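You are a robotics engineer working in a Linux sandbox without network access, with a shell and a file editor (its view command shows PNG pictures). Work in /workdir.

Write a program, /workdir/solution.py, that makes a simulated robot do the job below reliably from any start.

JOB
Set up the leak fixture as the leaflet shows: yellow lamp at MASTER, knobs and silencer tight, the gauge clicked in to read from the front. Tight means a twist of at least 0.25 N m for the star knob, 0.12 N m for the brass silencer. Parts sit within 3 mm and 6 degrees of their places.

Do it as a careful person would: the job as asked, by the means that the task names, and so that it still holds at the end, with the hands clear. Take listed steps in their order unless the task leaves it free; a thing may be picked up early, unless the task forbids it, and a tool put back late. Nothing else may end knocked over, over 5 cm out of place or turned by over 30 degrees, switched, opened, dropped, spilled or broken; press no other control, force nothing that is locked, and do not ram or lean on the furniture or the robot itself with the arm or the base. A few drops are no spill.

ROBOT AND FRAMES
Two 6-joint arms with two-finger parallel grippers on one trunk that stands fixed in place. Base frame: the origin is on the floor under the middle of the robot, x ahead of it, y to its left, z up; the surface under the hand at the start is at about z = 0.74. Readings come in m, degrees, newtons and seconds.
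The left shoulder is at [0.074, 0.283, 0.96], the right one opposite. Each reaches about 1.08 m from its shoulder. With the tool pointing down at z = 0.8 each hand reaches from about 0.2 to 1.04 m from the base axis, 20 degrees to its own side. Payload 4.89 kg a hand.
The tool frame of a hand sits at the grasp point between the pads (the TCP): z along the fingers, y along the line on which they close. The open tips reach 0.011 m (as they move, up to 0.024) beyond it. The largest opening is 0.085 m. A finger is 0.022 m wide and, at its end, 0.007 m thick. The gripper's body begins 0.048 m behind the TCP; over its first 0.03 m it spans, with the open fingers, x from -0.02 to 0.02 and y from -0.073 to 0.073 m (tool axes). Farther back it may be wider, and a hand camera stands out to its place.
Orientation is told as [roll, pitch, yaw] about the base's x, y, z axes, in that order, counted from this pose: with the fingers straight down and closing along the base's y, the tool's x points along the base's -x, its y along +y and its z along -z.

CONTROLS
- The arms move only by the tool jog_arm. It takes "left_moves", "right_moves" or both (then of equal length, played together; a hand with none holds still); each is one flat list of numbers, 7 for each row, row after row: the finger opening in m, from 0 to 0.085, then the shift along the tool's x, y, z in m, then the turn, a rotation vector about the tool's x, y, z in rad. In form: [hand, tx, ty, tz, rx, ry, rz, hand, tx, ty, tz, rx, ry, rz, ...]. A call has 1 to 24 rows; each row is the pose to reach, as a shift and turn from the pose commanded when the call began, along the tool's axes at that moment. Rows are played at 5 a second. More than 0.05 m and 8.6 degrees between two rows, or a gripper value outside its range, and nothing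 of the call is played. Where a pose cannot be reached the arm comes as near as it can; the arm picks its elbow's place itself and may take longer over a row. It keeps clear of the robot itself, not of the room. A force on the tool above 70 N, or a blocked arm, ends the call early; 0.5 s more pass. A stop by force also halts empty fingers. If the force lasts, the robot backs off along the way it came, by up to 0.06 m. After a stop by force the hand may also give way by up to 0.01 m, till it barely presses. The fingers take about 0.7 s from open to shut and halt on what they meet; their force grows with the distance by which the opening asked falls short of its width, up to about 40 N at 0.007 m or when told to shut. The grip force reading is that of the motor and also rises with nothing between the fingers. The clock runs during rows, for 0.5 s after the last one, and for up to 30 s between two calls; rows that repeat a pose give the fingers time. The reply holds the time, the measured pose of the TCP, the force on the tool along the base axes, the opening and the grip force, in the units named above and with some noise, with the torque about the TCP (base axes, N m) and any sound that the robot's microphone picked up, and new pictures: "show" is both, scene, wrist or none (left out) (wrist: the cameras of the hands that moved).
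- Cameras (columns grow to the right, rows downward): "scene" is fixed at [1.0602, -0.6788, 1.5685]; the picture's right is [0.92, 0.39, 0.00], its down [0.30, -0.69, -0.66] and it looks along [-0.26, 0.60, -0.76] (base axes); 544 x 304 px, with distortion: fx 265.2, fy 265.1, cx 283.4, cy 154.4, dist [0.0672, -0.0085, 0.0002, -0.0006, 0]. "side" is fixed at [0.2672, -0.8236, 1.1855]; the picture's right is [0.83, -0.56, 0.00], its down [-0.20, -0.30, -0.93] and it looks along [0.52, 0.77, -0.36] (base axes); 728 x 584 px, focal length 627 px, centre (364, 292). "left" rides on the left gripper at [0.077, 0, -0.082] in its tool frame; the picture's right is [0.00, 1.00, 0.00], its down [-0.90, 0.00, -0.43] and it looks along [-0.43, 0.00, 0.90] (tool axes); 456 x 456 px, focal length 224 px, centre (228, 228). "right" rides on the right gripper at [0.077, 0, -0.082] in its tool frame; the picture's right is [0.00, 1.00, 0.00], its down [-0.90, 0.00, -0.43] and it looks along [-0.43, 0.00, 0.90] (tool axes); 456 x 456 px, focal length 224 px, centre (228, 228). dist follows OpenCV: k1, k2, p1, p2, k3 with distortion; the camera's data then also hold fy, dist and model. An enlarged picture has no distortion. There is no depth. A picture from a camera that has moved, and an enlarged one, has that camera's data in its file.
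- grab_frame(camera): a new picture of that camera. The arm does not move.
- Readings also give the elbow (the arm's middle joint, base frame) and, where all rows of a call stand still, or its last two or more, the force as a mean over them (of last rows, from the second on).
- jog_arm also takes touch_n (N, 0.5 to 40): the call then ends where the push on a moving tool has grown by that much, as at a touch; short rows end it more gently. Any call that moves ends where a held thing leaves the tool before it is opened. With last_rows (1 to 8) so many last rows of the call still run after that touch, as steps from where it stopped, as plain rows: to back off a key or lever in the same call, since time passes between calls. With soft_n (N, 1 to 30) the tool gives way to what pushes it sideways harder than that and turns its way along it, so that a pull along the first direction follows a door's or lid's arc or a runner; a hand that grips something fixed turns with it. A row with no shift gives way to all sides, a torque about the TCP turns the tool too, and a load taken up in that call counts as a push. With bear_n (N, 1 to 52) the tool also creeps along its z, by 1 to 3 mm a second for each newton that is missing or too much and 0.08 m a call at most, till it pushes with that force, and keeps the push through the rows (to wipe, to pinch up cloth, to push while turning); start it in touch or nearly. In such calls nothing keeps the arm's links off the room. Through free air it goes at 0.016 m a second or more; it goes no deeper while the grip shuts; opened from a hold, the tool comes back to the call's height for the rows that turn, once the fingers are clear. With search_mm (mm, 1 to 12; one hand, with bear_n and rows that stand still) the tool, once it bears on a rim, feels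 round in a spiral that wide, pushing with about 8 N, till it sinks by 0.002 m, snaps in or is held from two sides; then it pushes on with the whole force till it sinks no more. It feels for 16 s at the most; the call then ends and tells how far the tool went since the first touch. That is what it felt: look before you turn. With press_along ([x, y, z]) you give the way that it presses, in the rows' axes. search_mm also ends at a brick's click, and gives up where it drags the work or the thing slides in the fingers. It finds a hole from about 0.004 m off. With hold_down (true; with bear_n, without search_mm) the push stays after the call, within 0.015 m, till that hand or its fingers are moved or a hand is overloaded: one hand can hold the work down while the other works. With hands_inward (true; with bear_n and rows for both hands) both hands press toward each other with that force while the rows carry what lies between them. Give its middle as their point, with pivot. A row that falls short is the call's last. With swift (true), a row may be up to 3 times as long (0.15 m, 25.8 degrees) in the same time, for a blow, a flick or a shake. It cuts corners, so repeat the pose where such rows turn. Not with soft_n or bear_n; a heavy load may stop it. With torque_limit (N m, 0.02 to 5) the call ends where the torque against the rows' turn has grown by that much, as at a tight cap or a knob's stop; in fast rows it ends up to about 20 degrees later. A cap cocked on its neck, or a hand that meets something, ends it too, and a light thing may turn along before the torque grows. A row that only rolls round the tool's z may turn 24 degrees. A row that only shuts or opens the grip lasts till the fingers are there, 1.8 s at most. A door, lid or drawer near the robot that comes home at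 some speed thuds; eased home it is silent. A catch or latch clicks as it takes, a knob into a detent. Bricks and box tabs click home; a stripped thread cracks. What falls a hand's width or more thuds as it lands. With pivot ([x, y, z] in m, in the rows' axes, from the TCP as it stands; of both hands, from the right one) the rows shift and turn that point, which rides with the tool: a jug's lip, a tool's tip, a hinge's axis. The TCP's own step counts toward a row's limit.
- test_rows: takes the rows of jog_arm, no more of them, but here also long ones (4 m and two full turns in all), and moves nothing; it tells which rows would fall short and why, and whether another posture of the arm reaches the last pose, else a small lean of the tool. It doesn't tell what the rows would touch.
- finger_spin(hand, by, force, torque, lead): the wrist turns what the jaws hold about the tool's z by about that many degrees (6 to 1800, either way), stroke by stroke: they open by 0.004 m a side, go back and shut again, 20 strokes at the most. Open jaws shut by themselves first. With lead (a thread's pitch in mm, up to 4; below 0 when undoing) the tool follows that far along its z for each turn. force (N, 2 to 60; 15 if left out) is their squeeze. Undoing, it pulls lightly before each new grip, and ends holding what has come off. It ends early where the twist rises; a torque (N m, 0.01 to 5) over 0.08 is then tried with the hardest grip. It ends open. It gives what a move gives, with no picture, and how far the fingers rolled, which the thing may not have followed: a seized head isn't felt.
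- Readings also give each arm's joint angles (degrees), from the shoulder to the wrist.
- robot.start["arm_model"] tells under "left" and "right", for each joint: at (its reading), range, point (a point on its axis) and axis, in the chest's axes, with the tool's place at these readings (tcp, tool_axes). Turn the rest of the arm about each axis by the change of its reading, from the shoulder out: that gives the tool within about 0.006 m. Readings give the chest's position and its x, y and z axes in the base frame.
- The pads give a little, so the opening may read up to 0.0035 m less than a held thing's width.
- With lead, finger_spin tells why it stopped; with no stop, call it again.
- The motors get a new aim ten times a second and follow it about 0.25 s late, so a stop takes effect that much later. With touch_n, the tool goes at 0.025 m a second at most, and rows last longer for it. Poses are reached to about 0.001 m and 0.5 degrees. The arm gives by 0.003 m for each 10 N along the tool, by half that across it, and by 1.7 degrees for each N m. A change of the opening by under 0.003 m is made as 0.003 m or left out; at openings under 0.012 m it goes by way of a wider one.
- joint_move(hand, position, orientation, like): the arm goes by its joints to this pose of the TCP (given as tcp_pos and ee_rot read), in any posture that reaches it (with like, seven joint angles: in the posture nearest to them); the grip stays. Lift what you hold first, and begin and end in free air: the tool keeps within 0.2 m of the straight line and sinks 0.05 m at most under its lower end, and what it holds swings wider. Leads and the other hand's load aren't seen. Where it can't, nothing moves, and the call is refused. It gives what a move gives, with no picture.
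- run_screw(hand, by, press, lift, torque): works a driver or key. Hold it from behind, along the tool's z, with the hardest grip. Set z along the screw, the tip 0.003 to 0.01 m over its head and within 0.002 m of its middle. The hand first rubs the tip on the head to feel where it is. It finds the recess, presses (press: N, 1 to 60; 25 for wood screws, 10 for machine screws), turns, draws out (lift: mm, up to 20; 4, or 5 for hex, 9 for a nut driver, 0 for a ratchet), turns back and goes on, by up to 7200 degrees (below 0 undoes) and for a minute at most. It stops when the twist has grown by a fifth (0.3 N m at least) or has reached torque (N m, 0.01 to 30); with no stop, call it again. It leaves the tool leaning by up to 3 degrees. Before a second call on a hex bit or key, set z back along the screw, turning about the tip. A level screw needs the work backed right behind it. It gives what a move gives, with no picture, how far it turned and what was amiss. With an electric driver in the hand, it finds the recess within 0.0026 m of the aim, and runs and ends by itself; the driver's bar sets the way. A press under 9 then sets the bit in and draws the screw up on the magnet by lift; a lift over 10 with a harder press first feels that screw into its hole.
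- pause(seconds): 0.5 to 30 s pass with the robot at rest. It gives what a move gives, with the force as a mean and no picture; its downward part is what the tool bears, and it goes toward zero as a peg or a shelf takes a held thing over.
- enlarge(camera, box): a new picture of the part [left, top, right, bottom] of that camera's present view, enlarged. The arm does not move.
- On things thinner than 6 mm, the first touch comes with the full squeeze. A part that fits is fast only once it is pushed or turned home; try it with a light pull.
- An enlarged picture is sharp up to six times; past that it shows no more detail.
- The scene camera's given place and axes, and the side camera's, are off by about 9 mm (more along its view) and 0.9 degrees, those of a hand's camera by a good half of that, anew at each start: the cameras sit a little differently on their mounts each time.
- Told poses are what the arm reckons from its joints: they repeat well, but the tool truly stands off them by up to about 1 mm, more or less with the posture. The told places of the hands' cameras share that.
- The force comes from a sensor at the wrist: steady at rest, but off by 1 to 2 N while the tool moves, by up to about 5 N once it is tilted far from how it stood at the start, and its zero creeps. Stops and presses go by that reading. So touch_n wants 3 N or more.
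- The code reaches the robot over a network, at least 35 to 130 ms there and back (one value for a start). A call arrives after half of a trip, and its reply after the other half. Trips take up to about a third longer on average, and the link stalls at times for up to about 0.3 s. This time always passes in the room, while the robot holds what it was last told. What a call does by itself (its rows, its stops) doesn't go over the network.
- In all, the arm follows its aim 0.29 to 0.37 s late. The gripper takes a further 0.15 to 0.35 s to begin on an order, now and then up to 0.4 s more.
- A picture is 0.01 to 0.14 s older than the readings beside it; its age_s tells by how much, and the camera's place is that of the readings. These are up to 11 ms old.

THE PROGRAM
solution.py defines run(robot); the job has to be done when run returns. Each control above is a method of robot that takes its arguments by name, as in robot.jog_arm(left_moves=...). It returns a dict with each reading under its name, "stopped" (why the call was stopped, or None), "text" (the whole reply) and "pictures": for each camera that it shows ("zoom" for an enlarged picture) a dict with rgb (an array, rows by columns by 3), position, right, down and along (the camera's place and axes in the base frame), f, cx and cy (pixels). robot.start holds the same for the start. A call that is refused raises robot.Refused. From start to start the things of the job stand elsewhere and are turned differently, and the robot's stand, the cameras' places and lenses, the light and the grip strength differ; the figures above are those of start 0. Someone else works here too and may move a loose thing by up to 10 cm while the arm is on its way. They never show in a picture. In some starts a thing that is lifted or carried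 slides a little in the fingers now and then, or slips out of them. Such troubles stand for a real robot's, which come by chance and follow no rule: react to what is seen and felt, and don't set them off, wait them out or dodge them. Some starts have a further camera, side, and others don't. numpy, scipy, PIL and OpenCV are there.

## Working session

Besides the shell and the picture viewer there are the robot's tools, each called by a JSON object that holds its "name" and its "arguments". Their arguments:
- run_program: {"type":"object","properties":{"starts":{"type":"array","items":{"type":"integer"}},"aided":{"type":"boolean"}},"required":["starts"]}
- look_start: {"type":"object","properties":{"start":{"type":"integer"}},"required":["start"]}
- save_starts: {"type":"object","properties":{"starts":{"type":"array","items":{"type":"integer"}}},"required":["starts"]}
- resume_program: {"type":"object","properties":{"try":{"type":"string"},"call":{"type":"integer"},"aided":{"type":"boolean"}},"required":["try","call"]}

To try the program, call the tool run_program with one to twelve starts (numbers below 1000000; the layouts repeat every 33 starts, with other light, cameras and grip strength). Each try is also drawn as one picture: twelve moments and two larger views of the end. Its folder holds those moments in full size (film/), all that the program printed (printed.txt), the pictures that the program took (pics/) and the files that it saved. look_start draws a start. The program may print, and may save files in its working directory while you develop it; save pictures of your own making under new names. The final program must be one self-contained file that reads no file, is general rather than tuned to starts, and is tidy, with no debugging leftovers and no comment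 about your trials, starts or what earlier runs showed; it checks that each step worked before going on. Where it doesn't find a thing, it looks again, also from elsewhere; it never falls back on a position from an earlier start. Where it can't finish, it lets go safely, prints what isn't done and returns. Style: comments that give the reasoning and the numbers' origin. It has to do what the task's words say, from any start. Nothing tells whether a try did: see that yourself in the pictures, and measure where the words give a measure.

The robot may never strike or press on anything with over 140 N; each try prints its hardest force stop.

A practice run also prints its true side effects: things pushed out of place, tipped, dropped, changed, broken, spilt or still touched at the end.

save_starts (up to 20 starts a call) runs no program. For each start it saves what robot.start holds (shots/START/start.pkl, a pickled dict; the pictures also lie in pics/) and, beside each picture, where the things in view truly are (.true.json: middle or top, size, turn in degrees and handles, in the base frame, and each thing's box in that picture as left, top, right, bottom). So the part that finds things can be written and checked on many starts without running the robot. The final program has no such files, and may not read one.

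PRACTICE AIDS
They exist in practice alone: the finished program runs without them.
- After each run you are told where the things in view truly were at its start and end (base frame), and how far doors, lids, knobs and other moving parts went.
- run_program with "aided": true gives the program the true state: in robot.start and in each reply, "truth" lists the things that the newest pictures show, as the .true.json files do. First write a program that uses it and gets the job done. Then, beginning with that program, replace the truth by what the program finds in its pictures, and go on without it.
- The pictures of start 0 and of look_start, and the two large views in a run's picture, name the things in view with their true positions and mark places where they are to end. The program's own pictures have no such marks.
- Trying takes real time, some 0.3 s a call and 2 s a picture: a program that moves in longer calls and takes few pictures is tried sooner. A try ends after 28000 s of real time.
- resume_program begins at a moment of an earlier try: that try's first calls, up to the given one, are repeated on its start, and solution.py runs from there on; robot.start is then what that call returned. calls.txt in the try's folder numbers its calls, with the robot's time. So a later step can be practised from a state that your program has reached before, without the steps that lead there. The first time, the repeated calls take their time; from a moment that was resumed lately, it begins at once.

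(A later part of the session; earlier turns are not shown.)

```bash
cd /workdir/dev; sed -n 261,400p d_find.py; cat e_plan.py
```

```text
def lying(place, yaw, kind):
    """The pose of a part that lies on its side with its middle over the place."""
    return shift(*place[:2], BENCH + kind.width * MM / 2) @ turn('z', yaw) @ turn('y', 90) @ shift(z=-kind.height * MM / 2)


def best_fit(view, name, guesses, spread, reach=0.006):
    """Fits from each guess, and the best of them once more."""
    pose, _ = max((fit_pose([view], SHAPES[name], guess, spread, reach) for guess in guesses), key=lambda fit: fit[1])
    return fit_pose([view], SHAPES[name], pose, spread, reach / 2)


def spun(pose, kind):
    """A six-cornered outline is only found from a guess that is turned nearly right."""
    return [pose @ turn('z', yaw) for yaw in ((0, 20, 40) if kind.corners == 6 else [0])]


def standing_pose(view, part):
    """How a part stands on the bench near where it is thought to be, and the share of its outline found."""
    kind, (x, y, _) = KINDS[part.name], part.middle()
    yaw = yaw_of(part.pose) if part.name == 'bar' else 0
    guesses = [pose for level in kind.levels for pose in spun(shift(x, y, BENCH + level * MM) @ turn('z', yaw), kind)]
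    pose, share = best_fit(view, part.name, guesses, (5, 5, 0, 0, 0, 10 * bool(kind.corners)))
    return (with_dial(view, pose) if part.name == 'gauge' else pose), share


def fallen_pose(views, name, spots):
    """How a part lies, in whatever way and on whatever it has fallen, and the share of its outline found.
    The spots lie on each view's ray to the middle of its colour."""
    kind = KINDS[name]
    rays = [unit(spot - view.camera()[:3, 3]) for view, spot in zip(views, spots)]
    across = [np.eye(3) - 0.9999 * np.outer(ray, ray) for ray in rays]  # short of 1, for rays that run side by side
    meeting = np.linalg.solve(sum(across), sum(part @ spot for part, spot in zip(across, spots)))
    shape = SHAPES[name]
    middle = shift(z=np.mean([limit(np.concatenate(shape[0][1])[:, 2]) for limit in (np.min, np.max)]))
    if name == 'bar':  # flat, with one end propped up, leaning, or on its narrow side
        attitudes = [turn('z', yaw) @ turn(*tilt) for yaw in range(0, 180, 6)
                     for tilt in (('y', 0), ('y', 12), ('y', -12), ('x', 45), ('x', -45), ('x', 90))]
    else:
        leans = [(0, 0), (0, 180), *product(range(0, 360, 45), (25, 60) if name == 'ring' else (40, 90, 140))]
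        attitudes = [turn('z', yaw) @ turn('y', lean) @ turn('z', spin) for yaw, lean in leans
                     for spin in ((0, 30) if kind.corners else [0]) if lean < 180 or name != 'ring']

    def fit(guess, reach):
        return fit_pose(views, shape, guess, (5, 5, 5, 3 if name == 'bar' else 15, 15, 15 * bool(kind.corners)), reach, middle)

    def lowest(pose):
        return min(Thing(name, pose).points()[:, 2].min(), apply(pose, kind.height * MM * UP)[2])

    def rated(pose):
        """Each picture is allowed a millimetre of error of its own. Of two fits that both lie on edges,
        the one that explains more of them is the true one."""
        share = np.mean([fit_pose([view], shape, pose, (1, 1, 1, 0, 0, 0), 0.002)[1] for view in views])
        points = sum(len(points) for view in views for _, points, _ in outline(view, pose, shape))
        return (share - 0.4) * points if lowest(pose) > BENCH - 5 * MM else -np.inf, share, pose

    # What is seen of a part is its near side, so its middle may lie well behind where the rays meet.
    fits = [fit(shift(*meeting + depth * unit(sum(rays))) @ attitude @ inv(middle), 0.009)
            for attitude in attitudes for depth in (0, 0.016)]
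    fits.sort(key=lambda fit: -fit[1] if lowest(fit[0]) > BENCH - 0.02 else 0)
    poses = [fit(pose, 0.005)[0] for pose, _ in fits[:5]]
    if name not in FLAT:  # an outline hardly tells one end from the other
        poses += [fit(pose @ middle @ turn('x', 180) @ inv(middle), 0.005)[0] for pose in poses]
    _, share, pose = max(map(rated, poses), key=lambda rating: rating[0])
    if lean_of(pose) < 5:
        pose = shift(*(pose @ middle)[:3, 3]) @ turn('z', yaw_of(pose)) @ inv(middle)
    for level in (PLATE_TOP, *(BENCH + level * MM for level in kind.levels)):  # a surer height than the pictures give
        if abs(level - max(lowest(pose), BENCH)) < 3 * MM:
            pose = shift(*sum(rays) * (level - lowest(pose)) / sum(rays)[2]) @ pose
    return (with_dial(views[-1], pose) if name == 'gauge' else pose), share


def slid_on_bench(view, part):
    """The part's pose measured anew, if it has only been shifted and turned a little about the upright.
    Its distance from the camera is let go by a millimetre or two for the fit, but not taken over."""
    middle, ray = shift(*part.middle()), unit(part.middle() - view.camera()[:3, 3])

    def place(x):
        return shift(*ray * x[3]) @ middle @ twist([x[0], x[1], 0, 0, 0, x[2]]) @ inv(middle) @ part.pose

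    turns = KINDS[part.name].corners or lean_of(part.pose) > 30
    x, share = fit_edges([view], SHAPES[part.name], place, [0.002, 0.002, 0.03 if turns else 1e-6, 0.001], 0.004)
    return place([*x[:3], 0]), share


def aloft(name):
    """A part's shape as seen off the bench: there it casts no close shadow, and the bar's holes show what is behind."""
    return [('dark' if channel == 'black' else channel, pieces) for channel, pieces in SHAPES[name] if channel != 'dark']


def held_pose(view, part):
    """How a held part truly sits. Flat pads only let it move in their own plane; but as they shut, a part with
    corners may turn, and the ring may roll on its wall."""
    hand, part_in_hand = view.hand, inv(view.hand) @ part.pose

    def place(x):
        return hand @ twist([*x[:5], 0]) @ part_in_hand @ twist([0, 0, 0, 0, 0, x[5]])

    sideways, roll = (0.003, 0.1) if part.name == 'ring' else (0.0007, 1e-5)
    spin = 0.2 if KINDS[part.name].corners == 6 else 1e-5
    x, share = fit_edges([view], aloft(part.name), place, [0.003, sideways, 0.003, roll, 0.04, spin], 0.007)
    return place([*x[:5], 0]), share


def apparent_shift(view, part, pose):
    """How far (m) the part would be seen to move if it went to this pose. A picture tells little along its rays."""
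    points = part.points()
    before, after = view.project(points), view.project(apply(pose @ inv(part.pose), points))
    depth = apply(inv(view.camera()), points)[:, 2]
    return np.max(np.linalg.norm(after - before, axis=1) * depth / view.focal[0] * view.shows(before))


def with_dial(view, pose):
    """The gauge's pose turned to its dial. The red needle rests on 0, 135 degrees to the left of the top."""
    rays = np.stack([disc(radius, 42, corners=360) for radius in np.arange(7, 15, 0.5)])
    redness = sample(view.layer('red'), view.project(apply(pose, rays))).mean(0)
    return pose @ turn('z', np.argmax(sum(np.roll(redness, k) for k in range(-2, 3))) - 135)

# ---------------------------------------------------------------- choosing grips

GAP = 10 * MM  # how much wider than the part the fingers open
SPINS = np.arange(0, 360, 6)
SPUN = np.stack([turn('z', spin) for spin in SPINS])

Hold = namedtuple('Hold', 'pose width cost')  # the hand's pose in the part's frame
Leg = namedtuple('Leg', 'cost arm grip width stop')


def hold_at(point, tilt, aside, width, cost, frame=np.eye(4)):
    """The finger tips' edge goes through the point, `aside` from the middle of the pads (all in mm)."""
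    pose = frame @ hand_pose(np.array(point) * MM, 0, tilt) @ shift(x=-aside * MM, z=-tip_depth(width * MM))
    return Hold(pose, width * MM, cost)


def holds(name, upright=True):
    """The ways to hold a part; each may also be spun about the part's axis."""
    kind, found = KINDS[name], []
    # A tilted hand reaches farther. Its pads (22 mm wide) are set off towards their low corner, where they
    # cover more of the part. The soft ring goes oval between the pads, so that corner pinches its wall.
    tilts = {'ring': (30, -30, 40, -40), 'bar': (0, 15, -15, 25, -25, -35, -45)}
    places = {'ring': [(0, 27.3), (0, -27.3)], 'bar': [(x, 0) for x in (0, 30, -30, 60, -60)]}
    for tilt in tilts.get(name, (0, 10, -10, 20, -20, 30, -30, -40)):
        aside = np.clip(0.3 * tilt, *((-8, 8) if name == 'ring' else (-6, 6)))
        for x, y in places.get(name, [(0, 0)]):
            z = kind.floor + (11 - abs(aside)) * abs(np.sin(np.radians(tilt)))
            found.append(hold_at((x, y, z), tilt, aside, kind.width, abs(tilt) / 15 + abs(x) / 20))
    if not upright and name not in FLAT:
        # Gripped half way between its end and its side, a part can be given a quarter turn with the hand
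        # staying above the bench: from its head onto its side, and from its side onto its foot.
        found += [hold_at((0, 0, kind.floor + 3.5), tilt, 0, kind.width, 3) for tilt in (37, 45, -45, -53)]
        found += [hold_at((0, 0, kind.height - below), tilt, 0, kind.width, cost)
                  for tilt in (135, 143, -135, -127) for below, cost in ((8.5, 3), (10.5, 5))]
        found += [hold_at((5 * np.sign(tilt), 0, kind.floor + 5), tilt, 0, kind.width, 3) for tilt in (70, 90, 110, -70, -90, -110)]
        if name == 'silencer':  # end to end, to get it away from a wall
            across = shift(z=kind.height * MM / 2) @ turn('x', 90)
            found += [hold_at((0, 0, -7 + abs(tilt) / 8), tilt, aside, kind.height, 3 + abs(tilt) / 20 + abs(aside) / 8, across)
                      for tilt in (0, 20, -20) for aside in (0, 7, -7)]
    return found


@cache
def hand_points(*openings):
    """Points all over the gripper at these openings. All but the fingers count 3 mm longer, to keep clear."""
    points = []
    for opening in openings:
        for number, block in enumerate(hand_blocks(opening)):
            block = block + [0, 0, 0 if number in (4, 5, 7, 8) else 3 * MM]
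            for a, b in combinations(block, 2):
                points.append(np.linspace(a, b, int(np.linalg.norm(b - a) / 0.009) + 2))
    points = np.concatenate(points)
    size = np.where(points[:, 2:] > -0.03, 0.002, 0.009)
    return points[np.unique(np.rint(points / size) + 1000 * (size > 0.002), axis=0, return_index=True)[1]]


def hand_costs(arm, frame, hold, maps, lift=0.04):
    """For each spin, how awkward the hold is on a part at this frame: infinite where it can't be done."""
    poses = frame @ SPUN @ hold.pose
    stretch, roll = arm.posture(raised(poses, lift))
    # The hand comes straight down, so only fingers round a thin wall may close along a sloping line.
    slope, steepest = np.abs(poses[:, 2, 1]), 0.68 if hold.width < GAP else 0.2
    costs = hold.cost + np.abs(roll) / 180 + 3 * slope + np.maximum(stretch - 0.785, 0) / 0.015
    usable = ((stretch < arm.STRETCH) & (np.abs(roll) < arm.ROLL - 4) & (poses[:, 1, 3] * arm.sign > -0.25)
              & (poses[:, 2, 2] < -0.55) & (slope < steepest))
    costs[~usable] = np.inf
    points = hand_points(hold.width, hold.width + GAP) @ poses[usable, :3, :3].transpose(0, 2, 1) + poses[usable, None, :3, 3]
    under = cells(points)
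    for heights, cost in zip(maps, (np.inf, 4, 1.5, 0.7)):
        costs[usable] += np.where((heights[under] > points[..., 2]).any(1), cost, 0)
    return costs


def sweep(costs, degrees):
    """The worst cost met in a clockwise turn by so many degrees from each spin."""
    return np.max([np.roll(costs, k) for k in range(degrees // 6 + 1)], 0)


def seat_costs(arm, name, place, hold, maps):
    """As hand_costs, for the part going into its place on the plate."""
    entry = KINDS[name].entry * MM
    if name in THREADS:  # it is turned on by 60 degrees before the hand lets go
        return sweep(hand_costs(arm, raised(arm.plate @ place, entry), hold, maps, 0.02), 60)
    if name == 'ring':  # the inner finger stops on the collar
        return hand_costs(arm, raised(arm.plate @ place, entry), hold, maps, 0.015)
    return hand_costs(arm, arm.plate @ place, hold, maps, entry + 0.008)


def turn_costs(name, final):
    """What it costs to set a part down turned by each spin against the frame of its place."""
    if name == 'bar':
        return np.where(SPINS % 180 == 0, 0, np.inf)
    return np.abs(wrap(SPINS)) / 20 + 3 * (SPINS > 0) if name == 'gauge' and final else np.zeros(len(SPINS))


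def plan(bench, part, place, arms):
    """The first leg of the easiest way to the place: straight there (stop is None), or by way of a stop on
    the bench, where the other hand takes over or a fallen part is gripped anew."""
    maps, spot, upright = bench.heights(part), bench.free_spot(part), lean_of(part.pose) < 30
    stops = [None, spot @ turn('z', 90)]
    if not upright and part.name not in FLAT:
        stops += [lying(spot[:3, 3], yaw, KINDS[part.name]) for yaw in range(0, 360, 90)]
    ways = [(arm, hold) for arm in arms for hold in holds(part.name, upright)]
    tables = [np.array([seat_costs(arm, part.name, place, hold, maps) if frame is None else
                        hand_costs(arm, frame, hold, maps) for arm, hold in ways]) for frame in stops + [part.pose]]
    index = np.arange(len(SPINS))
    legs = [Leg(0, None, None, None, None)]
    for table in tables[1:]:
        options = []
        for stop, there, rest in zip(stops, tables, legs):
            total = (table + turn_costs(part.name, False))[:, :, None] + there[:, None, :]
            total += turn_costs(part.name, stop is None)[index - index[:, None]]
            way, spin, _ = np.unravel_index(total.argmin(), total.shape)
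            arm, hold = ways[way]
            options.append(Leg(total.min() + 6 + rest.cost, arm, SPUN[spin] @ hold.pose, hold.width, stop))
        legs.append(min(options, key=lambda leg: leg.cost))
    return legs[-1]


def plan_pushing(bench, part, arms):
    """How the shut finger tips can push a part to where it can be gripped, or else stir it so that it lies in
    another way: the arm, its pose behind the part, and the way that it goes from there."""
    others, everything, points = bench.heights(part), bench.heights(), part.points()
    low, high = max(points[:, 2].min(), BENCH), points[:, 2].max()
    grips = list(product(arms, holds(part.name, lean_of(part.pose) < 30)))
    tips = [(arm, hold_at((0, 0, 0), tilt, 9 * np.sign(tilt), 0, abs(tilt) / 15))
            for arm in arms for tilt in range(-40, 41, 10)]

    def rubbing(way):
        """The greatest share of the part that meets something on the way. It slides along what it only grazes."""
        return max(np.mean(others[0][cells(points + step)] > np.maximum(points[:, 2], low + 10 * MM))
                   for step in np.linspace(0, way, 12))

    def frees(way):
        return any(min(hand_costs(arm, shift(*way) @ part.pose, hold, others[1:]) + turn_costs(part.name, False)) < np.inf
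                   for arm, hold in grips)

    ways = [way for length in (25, 45, 75, 110, 160, 220) for way in disc(length, 0, corners=24)
            if rubbing(way) < rubbing(0 * way) + 0.15]
    ways.sort(key=lambda way: np.linalg.norm(way) + 0.7 * way[0] + rubbing(way))  # rather to the front than the back
    stirs = sorted(ways, key=lambda way: abs(np.linalg.norm(way) - 0.05) + 0.2 * way[0] + rubbing(way))
    # Pushed near its top, a part only rocks.
    for way, level, gap in product([*filter(frees, ways), *stirs], (0.25, 0.55), (0.024, 0.016)):
        heading = unit(way)
        along = points @ heading
        rear = points[along < along.min() + 0.015].mean(0)
        start = rear - heading * (rear @ heading - along.min() + gap)
        start[2] = low + level * (high - low)
        path = np.linspace(start, start + way + heading * (gap - 0.008), int(np.linalg.norm(way) / 0.02) + 3)
        if (others[1][cells(path)] > start[2]).any():
            continue
        costs = np.zeros((len(tips), len(SPINS)))
        for point, maps in zip(path, [everything] + len(path) * [others]):
            for row, (arm, tip) in zip(costs, tips):
                if row.min() < np.inf:
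                    row += hand_costs(arm, shift(*point), tip, maps)
        if costs.min() < np.inf:
            best, spin = np.unravel_index(costs.argmin(), costs.shape)
            return tips[best][0], shift(*start) @ SPUN[spin] @ tips[best][1].pose, path[-1] - start
    raise Trouble('there is no room to grip it')


def detour(arm, start, goal, taken):
    """How far the middle of a way should bulge out (x, y) to keep over bare bench, where a part that slips
    lands soft and flat."""
    bulges = np.array(list(product(np.arange(-5, 6) * 0.04, repeat=2)))
    t = np.linspace(0, 1, 60)[:, None]
    ways = start[:2] + (goal[:2] - start[:2]) * t + 4 * t * (1 - t) * bulges[:, None]
    far = np.linalg.norm(ways - arm.base[:2], axis=-1)
    beyond = (far > max(0.85, far[0, 0], far[0, -1])) | (ways[..., 0] < 0.5) | (abs(ways[..., 1] - 0.2 * arm.sign) > 0.42)
    costs = (1 + 4 * taken[cells(ways)] + 20 * beyond)[:, 1:] * np.linalg.norm(np.diff(ways, axis=1), axis=-1)
    return bulges[costs.sum(1).argmin()]


def route(arm, goal, points, heights, low):
    """Rows that take the hand (and these points, in its frame) up, across and down to the goal, 15 mm clear of
    everything. A low route keeps close over the bench."""
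    start = arm.pose
    bulge = detour(arm, start[:3, 3], goal[:3, 3], widened(np.uint8(heights > BENCH + 3 * MM), 0.02)) if low else np.zeros(2)
    level = (min if low else max)(start[2, 3], goal[2, 3])
    first, last = (raised(pose, level - pose[2, 3]) for pose in (start, goal))
    way = np.linalg.norm(last[:3, 3] - first[:3, 3])
    poses = [first] + arm.line(first, last, 0.03 * (way + MM) / (way + MM + 4 * np.linalg.norm(bulge)))
    poses = [shift(*4 * t * (1 - t) * bulge) @ pose for t, pose in zip(np.linspace(0, 1, len(poses)), poses)]
    swept = [apply(arm.within_reach(pose), points) for pose in poses]
    lacks = np.array([max(0, (heights[cells(there)] + 0.015 - there[:, 2]).max()) for there in swept])
    lacks[[0, -1]] = np.maximum(lacks[[0, -1]], [start[2, 3] - level, goal[2, 3] - level])
    # The arm lags and cuts corners, so each height is kept for a row on either side, and left by 25 mm a row.
    rows_apart = abs(np.arange(len(poses)) - np.arange(len(poses))[:, None])
    lifts = (lacks - 0.025 * np.maximum(rows_apart - 1, 0)).max(1)
    poses = [raised(pose, lift) for pose, lift in zip(poses, lifts)]
    return arm.line(start, poses[0], 0.03) + poses + poses[-1:] + arm.line(poses[-1], goal, 0.03)


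def plan_turning(bench, part, place, arms):
    """The arm, hold, first spin and length of the longest stroke with which a seated part can be turned."""
    maps, options = bench.heights(part), []
    for arm in arms:
        for hold in holds(part.name):
            costs = hand_costs(arm, arm.plate @ place, hold, maps)
            for degrees in range(12, 169, 12):
                worst = sweep(costs, degrees)
                options.append((worst.min() + 900 / degrees, arm, hold, SPINS[worst.argmin()], degrees))
    cost, *best = min(options, key=lambda option: option[0])
    if cost == np.inf:
        raise Trouble('there is no room to turn it')
    return best
```

```bash
cd /workdir/dev; sed -n 1,290p f_job.py
```

```text
# ---------------------------------------------------------------- the job

Load = namedtuple('Load', 'arm part grip width')  # grip: the hand's pose in the part's frame

ATTEMPTS = 10  # at each step
# Where a hand looks over its half of the bench (x, y to its own side), 0.3 m above it.
OVERLOOKS = [(0.64, 0.12), (0.82, 0.14), (0.90, 0.42)]
# Where it looks at the plate from all round, to learn how its camera sits (x, y, z in mm on the plate, yaw, tilt).
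SIGHTINGS = [(-10, 190, 170, -95, 0), (0, 140, 110, -20, 15), (-10, 60, 130, 85, 0), (0, 40, 100, -10, 20)]


class Job:
    def __init__(self, robot):
        self.arms = [Arm(robot, 'left'), Arm(robot, 'right')]
        self.bench = self.load = None

    # ---- getting to know the bench

    def survey(self):
        views = []
        for arm in self.arms:
            views.append(View(arm.lens, arm))
            arm.grip = WIDE
            arm.move(arm.home, rest=2)
            views.append(arm.picture())
        for arm in self.arms:
            for x, y in OVERLOOKS:
                arm.move(hand_pose((x, y * arm.sign, 1.03), 0), rest=2, step=0.045)
                views.append(arm.picture())
            self.calibrate(arm, views)
            arm.move(raised(arm.pose, 0.05), arm.home, step=0.045)
        for view in views:
            view.layers.clear()  # they were made before the mounts were known
        self.bench = Bench(views, self.arms[0].plate)
        # The easiest come first, since each thing found is ruled out for those that follow.
        for name in ('bar', 'bell', 'bell', 'ring', 'ring', 'knob', 'knob', 'yellow lamp', 'holder',
                     'black lamp', 'nest', 'nest', 'gauge', 'silencer'):
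            pose, score = self.bench.search(views, name)
            note('found', name, pose[:3, 3], score)
            if score > LIKELY:
                self.bench.put(Thing(name, pose), pose)

    def calibrate(self, arm, views):
        """Finds the plate and the camera's true mount together, and adds the pictures taken to the views."""
        for lift in (0, 0.04):
            scores, yaws = likeness(views, 'plate', WHOLE_MAP)
            best = np.unravel_index(scores.argmax(), MAP_SIZE)
            guess = shift(*cell_place(*best), PLATE_TOP) @ turn('z', yaws[best])
            for x, y, z, yaw, tilt in SIGHTINGS if scores[best] > 0.2 else []:
                sighting = hand_pose(np.array([x, y * arm.sign, z]) * MM, yaw * arm.sign, tilt)
                arm.move(raised(guess @ sighting, lift), rest=2, step=0.045)
                views.append(arm.picture())
            share = fit_plate_and_mount(arm, [view for view in views if view.arm is arm], guess)
            note('plate', arm.side, arm.plate[:3, 3], yaw_of(arm.plate), untwist(arm.mount) * 1000, scores[best], share)
            if share > SURE:
                return
            arm.move(hand_pose((0.8, 0.05 * arm.sign, 1.08), 0), rest=2)
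            views.append(arm.picture())
        raise Trouble('the plate was not found')

    # ---- getting about

    def travel(self, arm, goal, rest=1):
        """Takes one hand to the goal, once the other is out of the way."""
        for other in self.arms:
            if other is not arm and np.linalg.norm(other.pose[:3, 3] - other.home[:3, 3]) > 0.02:
                self.travel(other, other.home)
        points, part = hand_points(round(max(arm.grip, arm.width), 3), round(arm.width, 3)), None
        if self.load and self.load.arm is arm:
            part = self.load.part
            points = np.r_[points, Thing(part.name, inv(self.load.grip)).points()]
        poses = route(arm, goal, points, self.bench.heights(part)[-1], low=part is not None)
        stopped = arm.play([arm.within_reach(pose) for pose in poses + [goal] * rest])
        if stopped:
            raise Trouble(stopped)

    def look(self, arm, point, yaw, distance=0.115):
        """Brings the open hand to where its camera sees the point from close by."""
        heading = np.degrees(np.arctan2(point[1] - arm.base[1], point[0] - arm.base[0]))
        heights = self.bench.heights()[-1]
        for towards, back, tilt in product((yaw, heading), (0, 0.04, 0.1, 0.2), (0, 10, 20, 30, 40)):
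            pose = hand_pose(point, towards, tilt) @ shift(z=-distance - back)
            points = apply(pose, hand_points(WIDE))
            if arm.reaches(pose) and (points[:, 2] > heights[cells(points)] + 0.01).all():
                break
        arm.grip = WIDE
        self.travel(arm, pose, rest=2)

    def working_arm(self):
        return max(self.arms, key=lambda arm: np.linalg.norm(arm.pose[:3, 3] - arm.home[:3, 3]))

    def nearer_arm(self, point):
        return self.arms[0 if point[1] > 0 else 1]

    # ---- finding a part

    def inspect(self, arm, part, yaw):
        """Measures a standing part from close by, following it if it has been moved. Tells whether it was found."""
        for _ in range(3):
            expected = part.middle()
            self.look(arm, expected, yaw)
            self.bench.refresh(arm.picture())
            if np.linalg.norm(part.middle() - expected) < 0.03:
                break
        view = arm.close_up(part.middle(), part.radius() + 0.018)
        pose, share = standing_pose(view, part)
        note('inspect', part.name, part.pose[:3, 3], pose[:3, 3], yaw_of(pose), lean_of(pose), share)
        if share > CLEAR:
            part.pose = pose
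        return share > CLEAR

    def seen_in_place(self, part, place):
        """Whether a close look shows the part in its place. If so, its pose is set there, turned as it is seen."""
        arm, kind = self.working_arm(), KINDS[part.name]
        seated = Thing(part.name, arm.plate @ place)
        self.look(arm, seated.middle(), yaw_of(arm.pose), 0.09)
        view = arm.close_up(seated.middle(), seated.radius() + 0.012)
        pose, share = best_fit(view, part.name, spun(seated.pose, kind), (2, 2, 2, 3, 3, 10 * bool(kind.corners)), 0.005)
        if part.name == 'gauge':
            pose = with_dial(view, pose)
        spin = turn('z', yaw_of(inv(seated.pose) @ pose) * (part.name != 'bar'))
        note('check', part.name, untwist(inv(seated.pose) @ pose)[:3] * 1000, np.degrees(untwist(inv(seated.pose) @ pose)[3:]), share, 0, apparent_shift(view, seated, pose @ inv(spin)) * 1000)
        if share < SURE or apparent_shift(view, seated, pose @ inv(spin)) > 2.5 * MM:
            return False
        part.pose = seated.pose @ spin
        return True

    def examine(self, part, point, aside=0):
        """Measures from two sides a part that may lie at the point in any way. Returns what is seen, or None."""
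        arm, views, spots = self.nearer_arm(point), [], []
        for yaw in (aside + 50 * arm.sign, aside - 50 * arm.sign):
            self.look(arm, point, yaw, 0.1 + part.radius())
            spots.append(self.bench.stray(arm.picture(), part, point, 0.06))
            if spots[-1] is None:
                return None
            views.append(arm.close_up(spots[-1], part.radius() + 0.02))
        pose, share = fallen_pose(views, part.name, spots)
        note('examine', part.name, Thing(part.name, pose).middle(), yaw_of(pose), lean_of(pose), share, spots)
        return Thing(part.name, pose) if share > PLAIN else None

    def hunt(self, part):
        """Looks for a part round its last place, and then all over the bench. Failing that it looks again from
        other sides, since the part may lie behind something or show a face of another colour."""
        last_seen, mistakes = part.middle()[:2], {0: [], 40: [], -40: []}
        places = product((0.88, 0.6), (0.15, 0.45, -0.15, -0.45))
        places = last_seen, *sorted(places, key=lambda place: np.linalg.norm(place - last_seen))
        for aside, place in product(mistakes, places):
            arm, point = self.nearer_arm(place), np.array([*place, BENCH + 0.025])
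            self.look(arm, point, aside, 0.22)
            view = arm.picture()
            self.bench.refresh(view, but=part)
            for _ in range(3):
                spot = self.bench.stray(view, part, point, 0.25, mistakes[aside])
                note('hunt', part.name, point, spot, aside)
                if spot is None:
                    break
                found = self.examine(part, spot, aside)
                if found:
                    return self.bench.put(part, found.pose)
                mistakes[aside].append(spot)
        raise Trouble('it was not found')

    def find(self, part, place):
        """Measures anew where a loose part is."""
        seat = self.arms[0].plate @ place
        if np.linalg.norm((part.middle() - seat[:3, 3])[:2]) < 0.04 and self.seen_in_place(part, place):
            return
        if lean_of(part.pose) < 30:
            leg = plan(self.bench, part, place, self.arms)
            arm, yaw = (leg.arm, yaw_of(part.pose @ leg.grip)) if leg.cost < np.inf else (self.nearer_arm(part.middle()), 0)
            if self.inspect(arm, part, yaw):
                return
        self.hunt(part)

    # ---- handling a part

    def take(self, part, leg):
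        arm = leg.arm
        hover = max(np.ptp(part.points()[:, 2]) + 0.01, 0.03)
        arm.grip = leg.width + GAP
        self.travel(arm, raised(part.pose @ leg.grip, hover), rest=2)
        # A last look, since someone may have moved it while the hand was on its way.
        view = arm.close_up(part.middle(), part.radius() + 0.01)
        pose, share = slid_on_bench(view, part)
        note('hover', part.name, (pose[:3, 3] - part.pose[:3, 3]) * 1000, yaw_of(pose) - yaw_of(part.pose), self.bench.in_sight(view, part), share)
        if share < 0.3 * self.bench.in_sight(view, part):  # the bare bench gives 0.1 at the most
            raise Trouble('it is not where it was seen')
        part.pose = pose
        grasp = part.pose @ leg.grip
        arm.settle(raised(grasp, hover))
        if arm.touch(grasp) and arm.pose[2, 3] > grasp[2, 3] + 2 * MM:
            raise Trouble('the fingers met something on the way down')
        arm.set_grip(0)
        if not arm.holds(leg.width):
            raise Trouble('the fingers did not close on it')
        self.load = Load(arm, part, leg.grip, leg.width)

    def check_hold(self):
        if not self.load.arm.holds(self.load.width):
            raise Trouble('it slipped out of the fingers')

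    def lift(self):
        """Draws the held part straight up out of whatever it stands in; the heaviest, the bar, weighs under 9 N."""
        arm = self.load.arm
        stuck = arm.touch(raised(arm.pose, 0.022), 12)
        self.check_hold()
        if stuck:
            raise Trouble('it does not come loose')

    def has_slid(self):
        """Looks whether the part has moved in the fingers, and if so notes how it is held now."""
        arm, part, grip, width = self.load
        self.check_hold()
        part.pose = arm.pose @ inv(grip)
        view = arm.close_up(part.middle(), part.radius() + 0.012)
        pose, share = held_pose(view, part)
        note('in hand', part.name, (Thing(part.name, pose).middle() - part.middle()) * 1000, lean_of(pose), share, apparent_shift(view, part, pose) * 1000)
        if share < SURE or apparent_shift(view, part, pose) < 0.7 * MM + part.radius() / 100:
            return False
        self.load = Load(arm, part, inv(pose) @ arm.pose, width)
        return True

    def carry(self, frame, costs, height):
        """Brings the held part to this height over the frame, turned the easiest way. Returns the hand's pose
        that would set it down there."""
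        arm, part = self.load[:2]
        options = costs(Hold(self.load.grip, self.load.width, 0), self.bench.heights(part))
        if options.min() == np.inf:
            raise Trouble('there is no room to set it down')
        frame = frame @ SPUN[options.argmin()]
        for _ in range(3):
            self.travel(arm, raised(frame @ self.load.grip, height + 0.012), rest=2)
            if not self.has_slid():
                break
        goal = frame @ self.load.grip
        if not arm.reaches(goal, -0.004):
            raise Trouble('it has slid too far')
        arm.settle(raised(goal, height + 0.004))
        return goal

    def let_go(self):
        arm, part, grip, width = self.load
        part.pose, self.load = arm.pose @ inv(grip), None
        arm.set_grip(width + GAP)
        arm.move(raised(arm.pose, 0.045), step=0.02)

    def set_down(self, stop):
        """Leaves the held part on the bench."""
        arm, part = self.load[:2]
        goal = self.carry(stop, lambda hold, maps: hand_costs(arm, stop, hold, maps) + turn_costs(part.name, False), 0.004)
        arm.touch(raised(goal, -6 * MM), 3.5, 0.0015)
        self.let_go()

    def seat(self, place):
        """Puts the held part in its place on the plate."""
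        arm, part = self.load[:2]
        name, entry = part.name, KINDS[part.name].entry * MM
        goal = self.carry(arm.plate @ place, lambda hold, maps: seat_costs(arm, name, place, hold, maps) + turn_costs(name, True), entry)
        # The ring is let go at the top of the collar, a thread has yet to be turned in, and the gauge to be clicked in.
        short = THREADS[name].travel if name in THREADS else {'ring': KINDS[name].entry, 'gauge': 3}.get(name, 0)
        depth = raised(goal, short * MM)

        def is_down():
            note('above its depth', (arm.pose[2, 3] - depth[2, 3]) * 1000)
            self.check_hold()
            return arm.pose[2, 3] < depth[2, 3] + 2.5 * MM

        arm.heard = ''
        arm.touch(raised(depth, -5 * MM), 4, 0.002)
        if not is_down() and name != 'ring':
            arm.bear(8)
            if not is_down():
                arm.bear(10, search_mm=4)
        if not is_down():
            raise Trouble('it does not go into its place')
        if name in THREADS:
            self.start_thread()
        if name == 'gauge':
            self.click_in()
        self.check_hold()
        self.let_go()
        part.pose, part.loose = arm.plate @ place, False

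    def reach_down(self, arm, goal, opening, past=0.0):
        """Lowers the open fingers round a seated part. Returns how far above the goal they stopped."""
        arm.grip = opening
        self.travel(arm, raised(goal, 0.03))
        arm.settle(raised(goal, 0.03))
```

```bash
cd /workdir/dev; sed -n 291,540p f_job.py; cat z_dev.py fast.py drop2.py behind.py drop.py odd odd2
```

```text
        arm.touch(raised(goal, -past), 5, 0.003)
        return arm.pose[2, 3] - goal[2, 3]

    def press_ring(self, arm, place):
        """Pushes the ring flat onto its seat with both finger tips, which clear the collar by 2 mm,
        or by more if one has landed on it."""
        seat = arm.plate @ place
        maps = self.bench.heights(*[thing for thing in self.bench.things if not thing.loose])
        for opening in (51.5, 54.5):
            ways = [hold_at((0, 0, 5.5), tilt, 9 * np.sign(tilt), opening, tilt / 15) for tilt in (0, 10, 20, 30)]
            costs = np.array([hand_costs(arm, seat, way, maps) for way in ways])
            if costs.min() == np.inf:
                raise Trouble('there is no room to press it down')
            way, spin = np.unravel_index(costs.argmin(), costs.shape)
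            goal = seat @ SPUN[spin] @ ways[way].pose
            if self.reach_down(arm, goal, opening * MM, 4 * MM) > 1.5 * MM:
                arm.bear(10)
            note('pressed', (arm.pose[2, 3] - goal[2, 3]) * 1000)
            down = arm.pose[2, 3] < goal[2, 3] + 3 * MM
            arm.move(raised(arm.pose, 0.03), step=0.02)
            if down:
                return

    def push(self, part):
        """Pushes a part that the fingers can't get round out of its corner, with their shut tips."""
        arm, start, way = plan_pushing(self.bench, part, self.arms)
        if self.reach_down(arm, start, 0) > 3 * MM:
            raise Trouble('the fingers met something on the way down')
        arm.touch(shift(*way) @ start, 12)
        gone = (arm.pose - start)[:2, 3]
        note('pushed', way * 1000, gone * 1000)
        back = shift(*-5 * MM * unit(way)) @ arm.pose
        arm.move(back, raised(back, 0.045), step=0.02)
        part.pose = shift(*0.7 * gone) @ part.pose

    def is_fast(self):
        """Tries the held part with a light pull."""
        arm = self.load.arm
        start = arm.pose
        fast = arm.touch(raised(start, 12 * MM), 5, 0.001)
        note('pull', fast, (arm.pose[2, 3] - start[2, 3]) * 1000)
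        self.check_hold()
        if fast:
            arm.move(start, rest=2)
        return fast

    def start_thread(self):
        arm, part, grip, _ = self.load
        pose = arm.pose @ inv(grip)
        arm.play([raised(pose, -0.01 * MM * degrees) @ turn('z', -degrees) @ grip for degrees in range(6, 61, 6)],
                 torque_limit=1.5 * THREADS[part.name].tight)
        if not self.is_fast():
            raise Trouble('the thread did not take')

    def click_in(self):
        """The coupler snaps at 20 to 24 N; at 28 N the gauge begins to slide in the fingers."""
        arm = self.load.arm
        for force in (24, 28):
            if 'snap' not in arm.heard:
                arm.bear(force, rows=6)
        if 'snap' not in arm.heard and not self.is_fast():
            raise Trouble('it did not click in')

    def tighten(self, part, place):
        """Turns a started thread home, stroke by stroke, and then on till it is tight."""
        pitch, travel, clear, tight = THREADS[part.name]
        arm, hold, first, span = plan_turning(self.bench, part, place, self.arms)
        seat, to_go = arm.plate @ place, travel / pitch * 360 - 60
        note('turning', arm.side, 180 - lean_of(hold.pose), first, span)

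        def stroke(degrees):
            return raised(seat, max(to_go - degrees, 0) / 360 * pitch * MM) @ turn('z', first - degrees) @ hold.pose

        def turned_by():
            return wrap(first - yaw_of(inv(seat) @ arm.pose @ inv(hold.pose)) - span / 2) + span / 2

        def torque():
            return (arm.moment + np.cross(arm.pose[:3, 3] - seat[:3, 3], arm.force))[2]

        def gets_tight():
            """Turns on in small steps with the hardest grip. The reading jitters by up to 0.15 N m,
            so six steps have to show a third more twist than is asked."""
            zero, twists, high = torque(), [], 0
            arm.set_grip(0)
            while high < 6 and turned_by() < span - 3 and len(twists) < 40:
                arm.play([seat @ turn('z', -3) @ inv(seat) @ arm.pose] * 3)
                twists.append(torque() - zero)
                note('creep', turned_by(), twists[-1])
                high += twists[-1] > 1.33 * tight
                if len(twists) > 5 and max(twists[-6:]) < tight / 2:
                    break  # it still turns freely
            arm.set_grip(clear * MM)
            return high == 6

        if self.reach_down(arm, stroke(0), clear * MM) > 3 * MM:
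            raise Trouble('the fingers met something on the way down')
        while to_go > -1800:
            # Fast strokes take a light grip, which slips before the thread can come to harm.
            swift, aim = to_go - span > 100, arm.pose
            arm.set_grip(hold.width - 5 * MM if to_go > 0 else 0)
            if not arm.holds(hold.width):
                raise Trouble('the fingers did not close on it')
            steps = np.linspace(0, span, int(span / (20 if swift else 8)) + 2)[1:]
            stopped = arm.play([stroke(degrees) for degrees in steps], aim, torque_limit=tight / 2 + 0.09, swift=swift)
            note('stroke', to_go, turned_by(), torque(), stopped)
            arm.set_grip(clear * MM)
            if stopped and turned_by() < span - 24 and gets_tight():
                arm.move(raised(arm.pose, 0.045), step=0.02)
                return
            done, aim = turned_by(), arm.pose if stopped else stroke(span)
            to_go -= max(done, 20)
            steps = np.linspace(done, 0, int(abs(done) / 20) + 2)[1:]
            if arm.play([stroke(degrees) for degrees in (*steps, 0)], aim, swift=True):
                raise Trouble('the fingers met something as they swung back')
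        raise Trouble('it does not get tight')

    def swivel(self, part, place, degrees):
        """Turns the gauge in its coupler, as far as one stroke allows."""
        arm, hold, first, span = plan_turning(self.bench, part, place, self.arms)
        degrees = np.clip(degrees, -span, span)
        poses = [arm.plate @ place @ turn('z', first - span / 2 + degrees * part_way) @ hold.pose
                 for part_way in np.linspace(-0.5, 0.5, int(abs(degrees) / 7) + 2)]
        if self.reach_down(arm, poses[0], hold.width + GAP) > 3 * MM:
            raise Trouble('the fingers met something on the way down')
        arm.set_grip(0)
        arm.play(poses + poses[-1:] * 2)
        arm.set_grip(hold.width + GAP)
        arm.move(raised(arm.pose, 0.045), step=0.02)

    def check(self, part, place):
        """Makes sure that the part sits in its place. One picture can mislead, so a doubt is settled from two sides."""
        seat = part.pose = self.working_arm().plate @ place
        if not self.seen_in_place(part, place):
            found = self.examine(part, part.middle())
            if found is None or not found.is_over(seat, 3 * MM, 6):
                raise Trouble('it does not sit in its place')
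            part.pose = found.pose

    # ---- the steps

    def bring(self, part, place):
        """Takes the part to its place, or one leg of the way there."""
        seat, entry = self.arms[0].plate @ place, KINDS[part.name].entry * MM
        leg = plan(self.bench, part, place, self.arms)
        # A part that has slipped may have fallen into its place by itself.
        begun = part.is_over(seat, entry + 3 * MM, 20)
        if part.name == 'ring' and begun or part.name not in (*THREADS, 'gauge') and part.is_over(seat, 2 * MM, 4):
            part.pose, part.loose = seat, False
            return
        if leg.cost == np.inf:
            return self.push(part)
        note('leg', leg.cost, leg.arm.side, yaw_of(part.pose @ leg.grip), 180 - lean_of(part.pose @ leg.grip), leg.stop is not None)
        self.take(part, leg)
        if begun and part.name in (*THREADS, 'gauge') and self.is_fast():
            self.let_go()
            part.loose = False
            return
        self.lift()
        if leg.stop is None:
            self.seat(place)
        else:
            self.set_down(leg.stop)

    def secure(self, part, place):
        """Presses or screws a part home that is in its place, and checks it."""
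        if part.name == 'ring':
            self.press_ring(self.working_arm(), place)
        if part.name in THREADS:
            self.tighten(part, place)
        for _ in range(5):
            self.check(part, place)
            askew = yaw_of(inv(self.working_arm().plate @ place) @ part.pose)
            if part.name != 'gauge' or abs(askew) < 2.5:
                return
            self.swivel(part, place, -askew)
        raise Trouble('it does not face the front')

    def make_safe(self):
        """After a trouble: lays down what is still held, and lifts the hands clear."""
        if self.load:
            arm, part, grip, width = self.load
            stuck = arm.touch(raised(arm.pose, KINDS[part.name].entry * MM + 0.012), 10, 0.002)
            part.pose = arm.pose @ inv(grip)
            if not arm.holds(width):
                part.pose, self.load = shift(*part.middle()[:2], BENCH) @ turn('z', yaw_of(part.pose)), None
            elif stuck:
                self.let_go()
            else:
                spot = self.bench.free_spot(part)[:3, 3] - [*part.middle()[:2], part.points()[:, 2].min()]
                self.travel(arm, shift(*spot + 0.04 * UP) @ arm.pose)
                arm.touch(raised(arm.pose, -0.05), 3.5, 0.002)
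                self.let_go()
        for arm in self.arms:
            if arm.pose[2, 3] < 0.95:
                arm.set_grip(max(arm.grip, arm.width + GAP))
                arm.move(raised(arm.pose, 0.045), step=0.02)

    def fit(self, name, place):
        """One step of the leaflet. After any trouble the part is looked for anew."""
        # Of two like parts, that on the side of the place. One that the survey has missed is looked for first.
        parts = [thing for thing in self.bench.things if thing.name == name and thing.loose]
        part = max(parts, key=lambda part: part.pose[1, 3] * place[1, 3], default=None)
        for attempt in range(ATTEMPTS):
            try:
                if attempt:
                    self.make_safe()
                if part is None:
                    part = self.hunt(Thing(name, shift(0.7, 0, BENCH)))
                for _ in range(5):
                    self.find(part, place)
                    self.bring(part, place)
                    if not part.loose:
                        return self.secure(part, place)
            except Trouble as trouble:
                print(f'{name}: {trouble}')
                if part:
                    part.loose = True
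        raise Trouble(f'the {name} could not be fitted')

    def withdraw(self):
        for _ in range(3):
            try:
                if self.load or any(arm.pose[2, 3] < 0.83 for arm in self.arms):
                    self.make_safe()
                for arm in self.arms if self.bench else []:
                    self.travel(arm, arm.home)
                return
            except Trouble as trouble:
                print(f'On the way back: {trouble}')


def run(robot):
    job, to_do = Job(robot), list(STEPS)
    try:
        job.survey()
        while to_do:
            name, y, z = to_do[0]
            note('=====', name, y)
            job.fit(name, shift(0, y * MM, z * MM) @ turn('z', 90 if name == 'bar' else 0))
            to_do.pop(0)
        print('The fixture is set up.')
    except Trouble as trouble:
        print(f'Stopped: {trouble}. Not done:', ', '.join(name for name, _, _ in to_do))
    job.withdraw()


import pickle, sys
CLOCK = [0]; TRUTH = [None]; CALLS = [0]
NAMES = {'nest': 'nylon nest', 'ring': 'seal ring', 'yellow lamp': 'master marker lamp', 'black lamp': 'marker lamp', 'bell': 'test bell',
         'bar': 'clamp bar', 'knob': 'star knob', 'gauge': 'pressure gauge', 'silencer': 'brass silencer'}
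def log(arm):
    r = arm.reply
    CLOCK[0] = r['t']
    if r.get('stopped') or r.get('heard'):
        print(f"   [{r['t']}] {arm.side} p={np.round(arm.pose[:3,3]*1000,1)} w={arm.width*1000:.1f} gf={r[arm.side+'_grip_force']} F={arm.force} M={arm.moment} stop={(r['stopped'] or '')[:90]} heard={r.get('heard')}")
def note(*a):
    if a[0] in ('fingers',) or a[0] == 'holds' and abs(a[1] - a[2]) < 2.2: return
    def f(x):
        if isinstance(x, np.ndarray): return np.array2string(x, precision=4 if a[0] in ('found', 'inspect', 'plate', 'moved', 'hunt') and abs(x).max() < 1.3 else 1, suppress_small=True)
        if isinstance(x, (float, np.floating)): return f'{x:.2f}'
        return str(x)[:60]
    extra = ''
    if a[0] in ('inspect', 'hover', 'in hand', 'check') and TRUTH[0]:
        part = sys._getframe(1).f_locals.get('seated') or sys._getframe(1).f_locals['part']; m = part.middle()
        L = sys._getframe(1).f_locals; v = L.get('view')
        c = [t for t in TRUTH[0] if t['name'] == NAMES[part.name]]
        if c:
            t = min(c, key=lambda t: np.linalg.norm(t['centre'] - m))
            extra = f"| truth-believed {np.round((t['centre'] - m) * 1000, 1)} yaw {t['yaw']} tilt {t['tilt']}"
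            if v is not None:
                d = {k: x for k, x in vars(v).items() if k not in ('arm', 'layers')}; d['rgb'] = np.uint8(d['rgb'])
                pickle.dump(dict(what=a[0], name=part.name, view=d, side=v.arm.side, pose=part.pose, truth=t, t=CLOCK[0]), open('fit%04d.pkl' % CALLS[0], 'wb'))
    if a[0] == 'examine':
        L = sys._getframe(1).f_locals; m = Thing(a[1], L['pose']).middle()
        c = [t for t in TRUTH[0] or [] if t['name'] == NAMES[a[1]]]
        t = min(c, key=lambda t: np.linalg.norm(t['centre'] - m)) if c else None
        if t: extra = f"| truth-believed {np.round((t['centre'] - m) * 1000, 1)} yaw {t['yaw']} tilt {t['tilt']}"
        ds = [{k: (np.uint8(x) if k == 'rgb' else x) for k, x in vars(v).items() if k not in ('arm', 'layers')} for v in L['views']]
        pickle.dump(dict(name=a[1], views=ds, side=L['arm'].side, mount=L['arm'].mount, spots=L['spots'], pose=L['pose'], truth=t), open('exam%04d.pkl' % CALLS[0], 'wb'))
    print(f'[{CLOCK[0]}]', *map(f, a), extra)
class Counted:
    def __init__(s, robot): s.r = robot; s.start = robot.start; s.Refused = robot.Refused
    def __getattr__(s, n):
        def call(**k):
            CALLS[0] += 1
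            r = getattr(s.r, n)(**k)
            if n in ('enlarge', 'grab_frame'): TRUTH[0] = r.get('truth')
            return r
        return call
_run, _fit = run, Job.fit
def fit(self, name, place):
    if not hasattr(self, 'n'): self.n = 0
    pickle.dump(dict(n=self.n, calls=CALLS[0], arms=[(a.mount, a.plate, a.grip) for a in self.arms], things=[(t.name, t.pose, t.loose) for t in self.bench.things],
                     bench={k: v for k, v in vars(self.bench).items() if k != 'things'}), open(f'state{self.n}.pkl', 'wb'))
    print('STATE', self.n, 'call', CALLS[0]); self.n += 1
    return _fit(self, name, place)
Job.fit = fit
RESUME = None
def restore(self):
    S = pickle.load(open('/workdir/runs/%s/state%d.pkl' % RESUME, 'rb'))
    self.n, CALLS[0] = S['n'], S['calls']
    for a, x in zip(self.arms, S['arms']): a.mount, a.plate, a.grip = x
    self.bench = Bench.__new__(Bench); vars(self.bench).update(S['bench']); self.bench.things = []
    for n, p, l in S['things']: self.bench.things.append(Thing(n, p)); self.bench.things[-1].loose = l
    if RESUME[0] < '038': self.bench.slope_leaflet(self.arms[0].plate)
def run(robot):
    if RESUME: Job.survey = restore; del STEPS[:RESUME[1]]
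    _run(Counted(robot))
Job.tighten = lambda *a: None
_check = Job.check
Job.check = lambda self, part, place: None if part.name in THREADS else _check(self, part, place)
import random
_slid = Job.has_slid; DONE = set()
def has_slid(self):
    arm, part, grip, width = self.load
    if self.n not in DONE and arm.pose[0, 3] > 0.8:
        DONE.add(self.n)
        rnd = random.Random(f'{self.n} {self.arms[0].plate[1, 3]:.3f} {SEED}')
        a, r = rnd.uniform(0, 6.28), rnd.uniform(2, 16) * MM
        arm.move(shift(r * np.cos(a), r * np.sin(a), rnd.uniform(0, 0.01)) @ arm.pose)
        arm.set_grip(width + 0.02); arm.move(raised(arm.pose, 0.04)); arm.set_grip(0)
        print('DROPPED at', np.round(arm.pose[:3, 3], 3), round(r / MM))
        raise Trouble('dropped on purpose')
    return _slid(self)
Job.has_slid = has_slid
SEED = 1
ATTEMPTS = 4
_slid = Job.has_slid; DONE = set()
def has_slid(self):
    arm, part, grip, width = self.load
    if self.n not in DONE and arm.pose[0, 3] > 0.8 and part.name != 'bar':
        DONE.add(self.n)
        y = arm.pose[1, 3] * 0.7 + 0.3 * arm.plate[1, 3]
        goal = hand_pose((arm.plate[0, 3] + 0.085, y, 0.86), 0, 35)
        arm.move(raised(arm.pose, 0.04), raised(goal, 0.03), goal, step=0.02)
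        arm.set_grip(width + 0.02); arm.move(shift(-0.05, 0, 0.05) @ arm.pose); arm.set_grip(0)
        print('DROPPED at', np.round(arm.pose[:3, 3], 3))
        part.pose = shift(*goal[:2, 3], BENCH); self.load = None
        raise Trouble('dropped on purpose')
    return _slid(self)
Job.has_slid = has_slid
ATTEMPTS = 3
import random
DROP = dict(p=0.8, lo=0.45, names=None)
_play = Arm.play; _travel = Job.travel; DONE = set(); PENDING = [None]
def travel(self, arm, goal, rest=1):
    key = self.n
    if self.load and self.load.arm is arm and key not in DONE and goal[0, 3] > 0.75:
        DONE.add(key)
        rnd = random.Random(f'{key} {self.arms[0].plate[1, 3]:.3f} {SEED}')
        if rnd.random() < DROP['p'] and (DROP['names'] is None or self.load.part.name in DROP['names']):
            PENDING[0] = (arm, rnd.uniform(DROP['lo'], 1), self.load.width)
    return _travel(self, arm, goal, rest)
def play(self, poses, *a, **options):
    if PENDING[0] and PENDING[0][0] is self:
        _, u, width = PENDING[0]; PENDING[0] = None
        k = max(int(u * (len(poses) - 4)) - 2, 0); head = poses[:max(k - 8, 0)]
        if head and (stopped := _play(self, head)): return stopped
        origin = head[-1] if head else self.pose
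        tail = list(enumerate(poses))[len(head):k + 4]
        rows = [float(v) for i, pose in tail for v in (self.grip if i < k else min(width + 0.012, WIDE), *untwist(inv(origin) @ pose))]
        self.read(self.robot.jog_arm(**{self.side + '_moves': rows}))
        self.set_grip(0)
        print('DROPPED at', np.round(self.pose[:3, 3], 3), round(u, 2))
        return 'dropped on purpose'
    return _play(self, poses, *a, **options)
Arm.play, Job.travel = play, travel
SEED = 2
#!/bin/bash
# the unusual lines of runs
for r in "$@"; do echo "#### $r"; python3 - $r <<'P'
import sys,re
for l in open(sys.argv[1]+'/printed.txt'):
    l=l.rstrip(); w=l.split()
    show=False
    if not l.startswith(('[','   [','STATE')): show=True
    if re.search(r'\] (moved|hunt|holds|plate|turning|creep|pull False)',l): show=True
    if 'heard=' in l and 'heard=None' not in l and 'heard=snap' not in l: show=True
    if l.startswith('   [') and not re.search('changed by as much|stop= heard|torque grew',l): show=True
    m=re.search(r'\] in hand .*\] ([\d.]+) ([\d.]+) ([\d.]+) ',l)
    if m and (float(m[2])<.45 or float(m[3])>1.5) and ' ring ' not in l: show=True
    m=re.search(r'truth-believed \[(.*)\] yaw \S+ tilt (\d+)',l)
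    if m and ' inspect ' not in l and (max(abs(float(x)) for x in m[1].split())>2.6 or int(m[2])>2) and ' ring ' not in l: show=True
    if m and ' inspect ' in l and (max(abs(float(x)) for x in m[1].split())>12 or int(m[2])>2): show=True
    m=re.search(r'\] (inspect|hover) .* ([\d.]+) (\||$)',l)
    if m and float(m[2])<.65: show=True
    m=re.search(r'\] check .*\] ([\d.]+) (\S+) ([\d.]+)',l)
    if m and (float(m[1])<.6 or float(m[3])>2): show=True
    m=re.search(r'\] pressed (\S+)',l)
    if m and abs(float(m[1]))>1.5: show=True
    if re.search(r'\] leg .* True',l): show=True
    if show: print(l[:200])
P
done
#!/bin/bash
for r in "$@"; do echo "#### $r"; grep "DROPPED\|examine\|^[a-zA-Z ]*:\|leg .* True\|=====\|fixture" $r/printed.txt | grep -v "on purpose" | sed 's/\[array.*|/|/; s/\[0\.[0-9 .-]*\] //; s/truth-believed//' | cut -c1-130; done
```

```bash
cd /workdir/dev; grep STATE ../runs/038_start9/printed.txt; (cat fast.py behind.py; echo "RESUME=('038_start9',11)"; echo "del STEPS[12:]") > /tmp/x.py; ./mk /tmp/x.py; tail -30 ../runs/038_start9/printed.txt | cut -c1-220
```

```text
STATE 10 call 310
STATE 11 call 402
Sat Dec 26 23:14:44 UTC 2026
[898.1] hunt gauge [0.96  0.092 0.765] None 
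[900.7] hunt gauge [0.88  0.15  0.765] [0.986 0.08  0.765] 
[904.2] hunt gauge [0.88  0.15  0.765] None 
[916.8] hunt gauge [ 0.88  -0.15   0.765] None 
[926.1] hunt gauge [0.6   0.15  0.765] None 
[931.0] hunt gauge [0.88  0.45  0.765] None 
[939.2] hunt gauge [ 0.6   -0.15   0.765] [ 0.618 -0.312  0.765] 
[943.3] hunt gauge [ 0.6   -0.15   0.765] [ 0.612 -0.38   0.765] 
[951.0] examine gauge [ 0.6 -0.4  0.8] -29.51 79.53 0.33 [array([ 0.612, -0.386,  0.765]), array([ 0.614, -0.388,  0. | truth-believed [368.9 465.6  -5.5] yaw -40.0 tilt 52
[951.0] hunt gauge [ 0.6   -0.15   0.765] None 
[961.4] hunt gauge [0.6   0.45  0.765] None 
[967.9] hunt gauge [ 0.88  -0.45   0.765] None 
[972.0] hunt gauge [ 0.6   -0.45   0.765] None 
gauge: it was not found
[981.6] inspect gauge [0.96  0.092 0.746] [0.9579 0.0862 0.746 ] 58.00 0.00 0.15 | truth-believed [ 14. -16. -12.] yaw -40.0 tilt 52
[985.3] hunt gauge [0.96  0.092 0.765] None 
[988.0] hunt gauge [0.88  0.15  0.765] [0.986 0.08  0.765] 
[991.5] hunt gauge [0.88  0.15  0.765] None 
[1003.5] hunt gauge [ 0.88  -0.15   0.765] None 
[1012.8] hunt gauge [0.6   0.15  0.765] None 
[1017.7] hunt gauge [0.88  0.45  0.765] None 
[1026.2] hunt gauge [ 0.6   -0.15   0.765] [ 0.618 -0.316  0.765] 
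[1030.2] hunt gauge [ 0.6   -0.15   0.765] [ 0.612 -0.38   0.765] 
[1037.9] examine gauge [ 0.6 -0.4  0.8] -2.16 78.80 0.30 [array([ 0.612, -0.386,  0.765]), array([ 0.614, -0.39 ,  0. | truth-believed [369.2 465.4  -5.4] yaw -40.0 tilt 52
[1037.9] hunt gauge [ 0.6   -0.15   0.765] None 
[1048.2] hunt gauge [0.6   0.45  0.765] None 
[1054.7] hunt gauge [ 0.88  -0.45   0.765] None 
[1058.8] hunt gauge [ 0.6   -0.45   0.765] None 
gauge: it was not found
Stopped: the gauge could not be fitted. Not done: gauge, silencer
```

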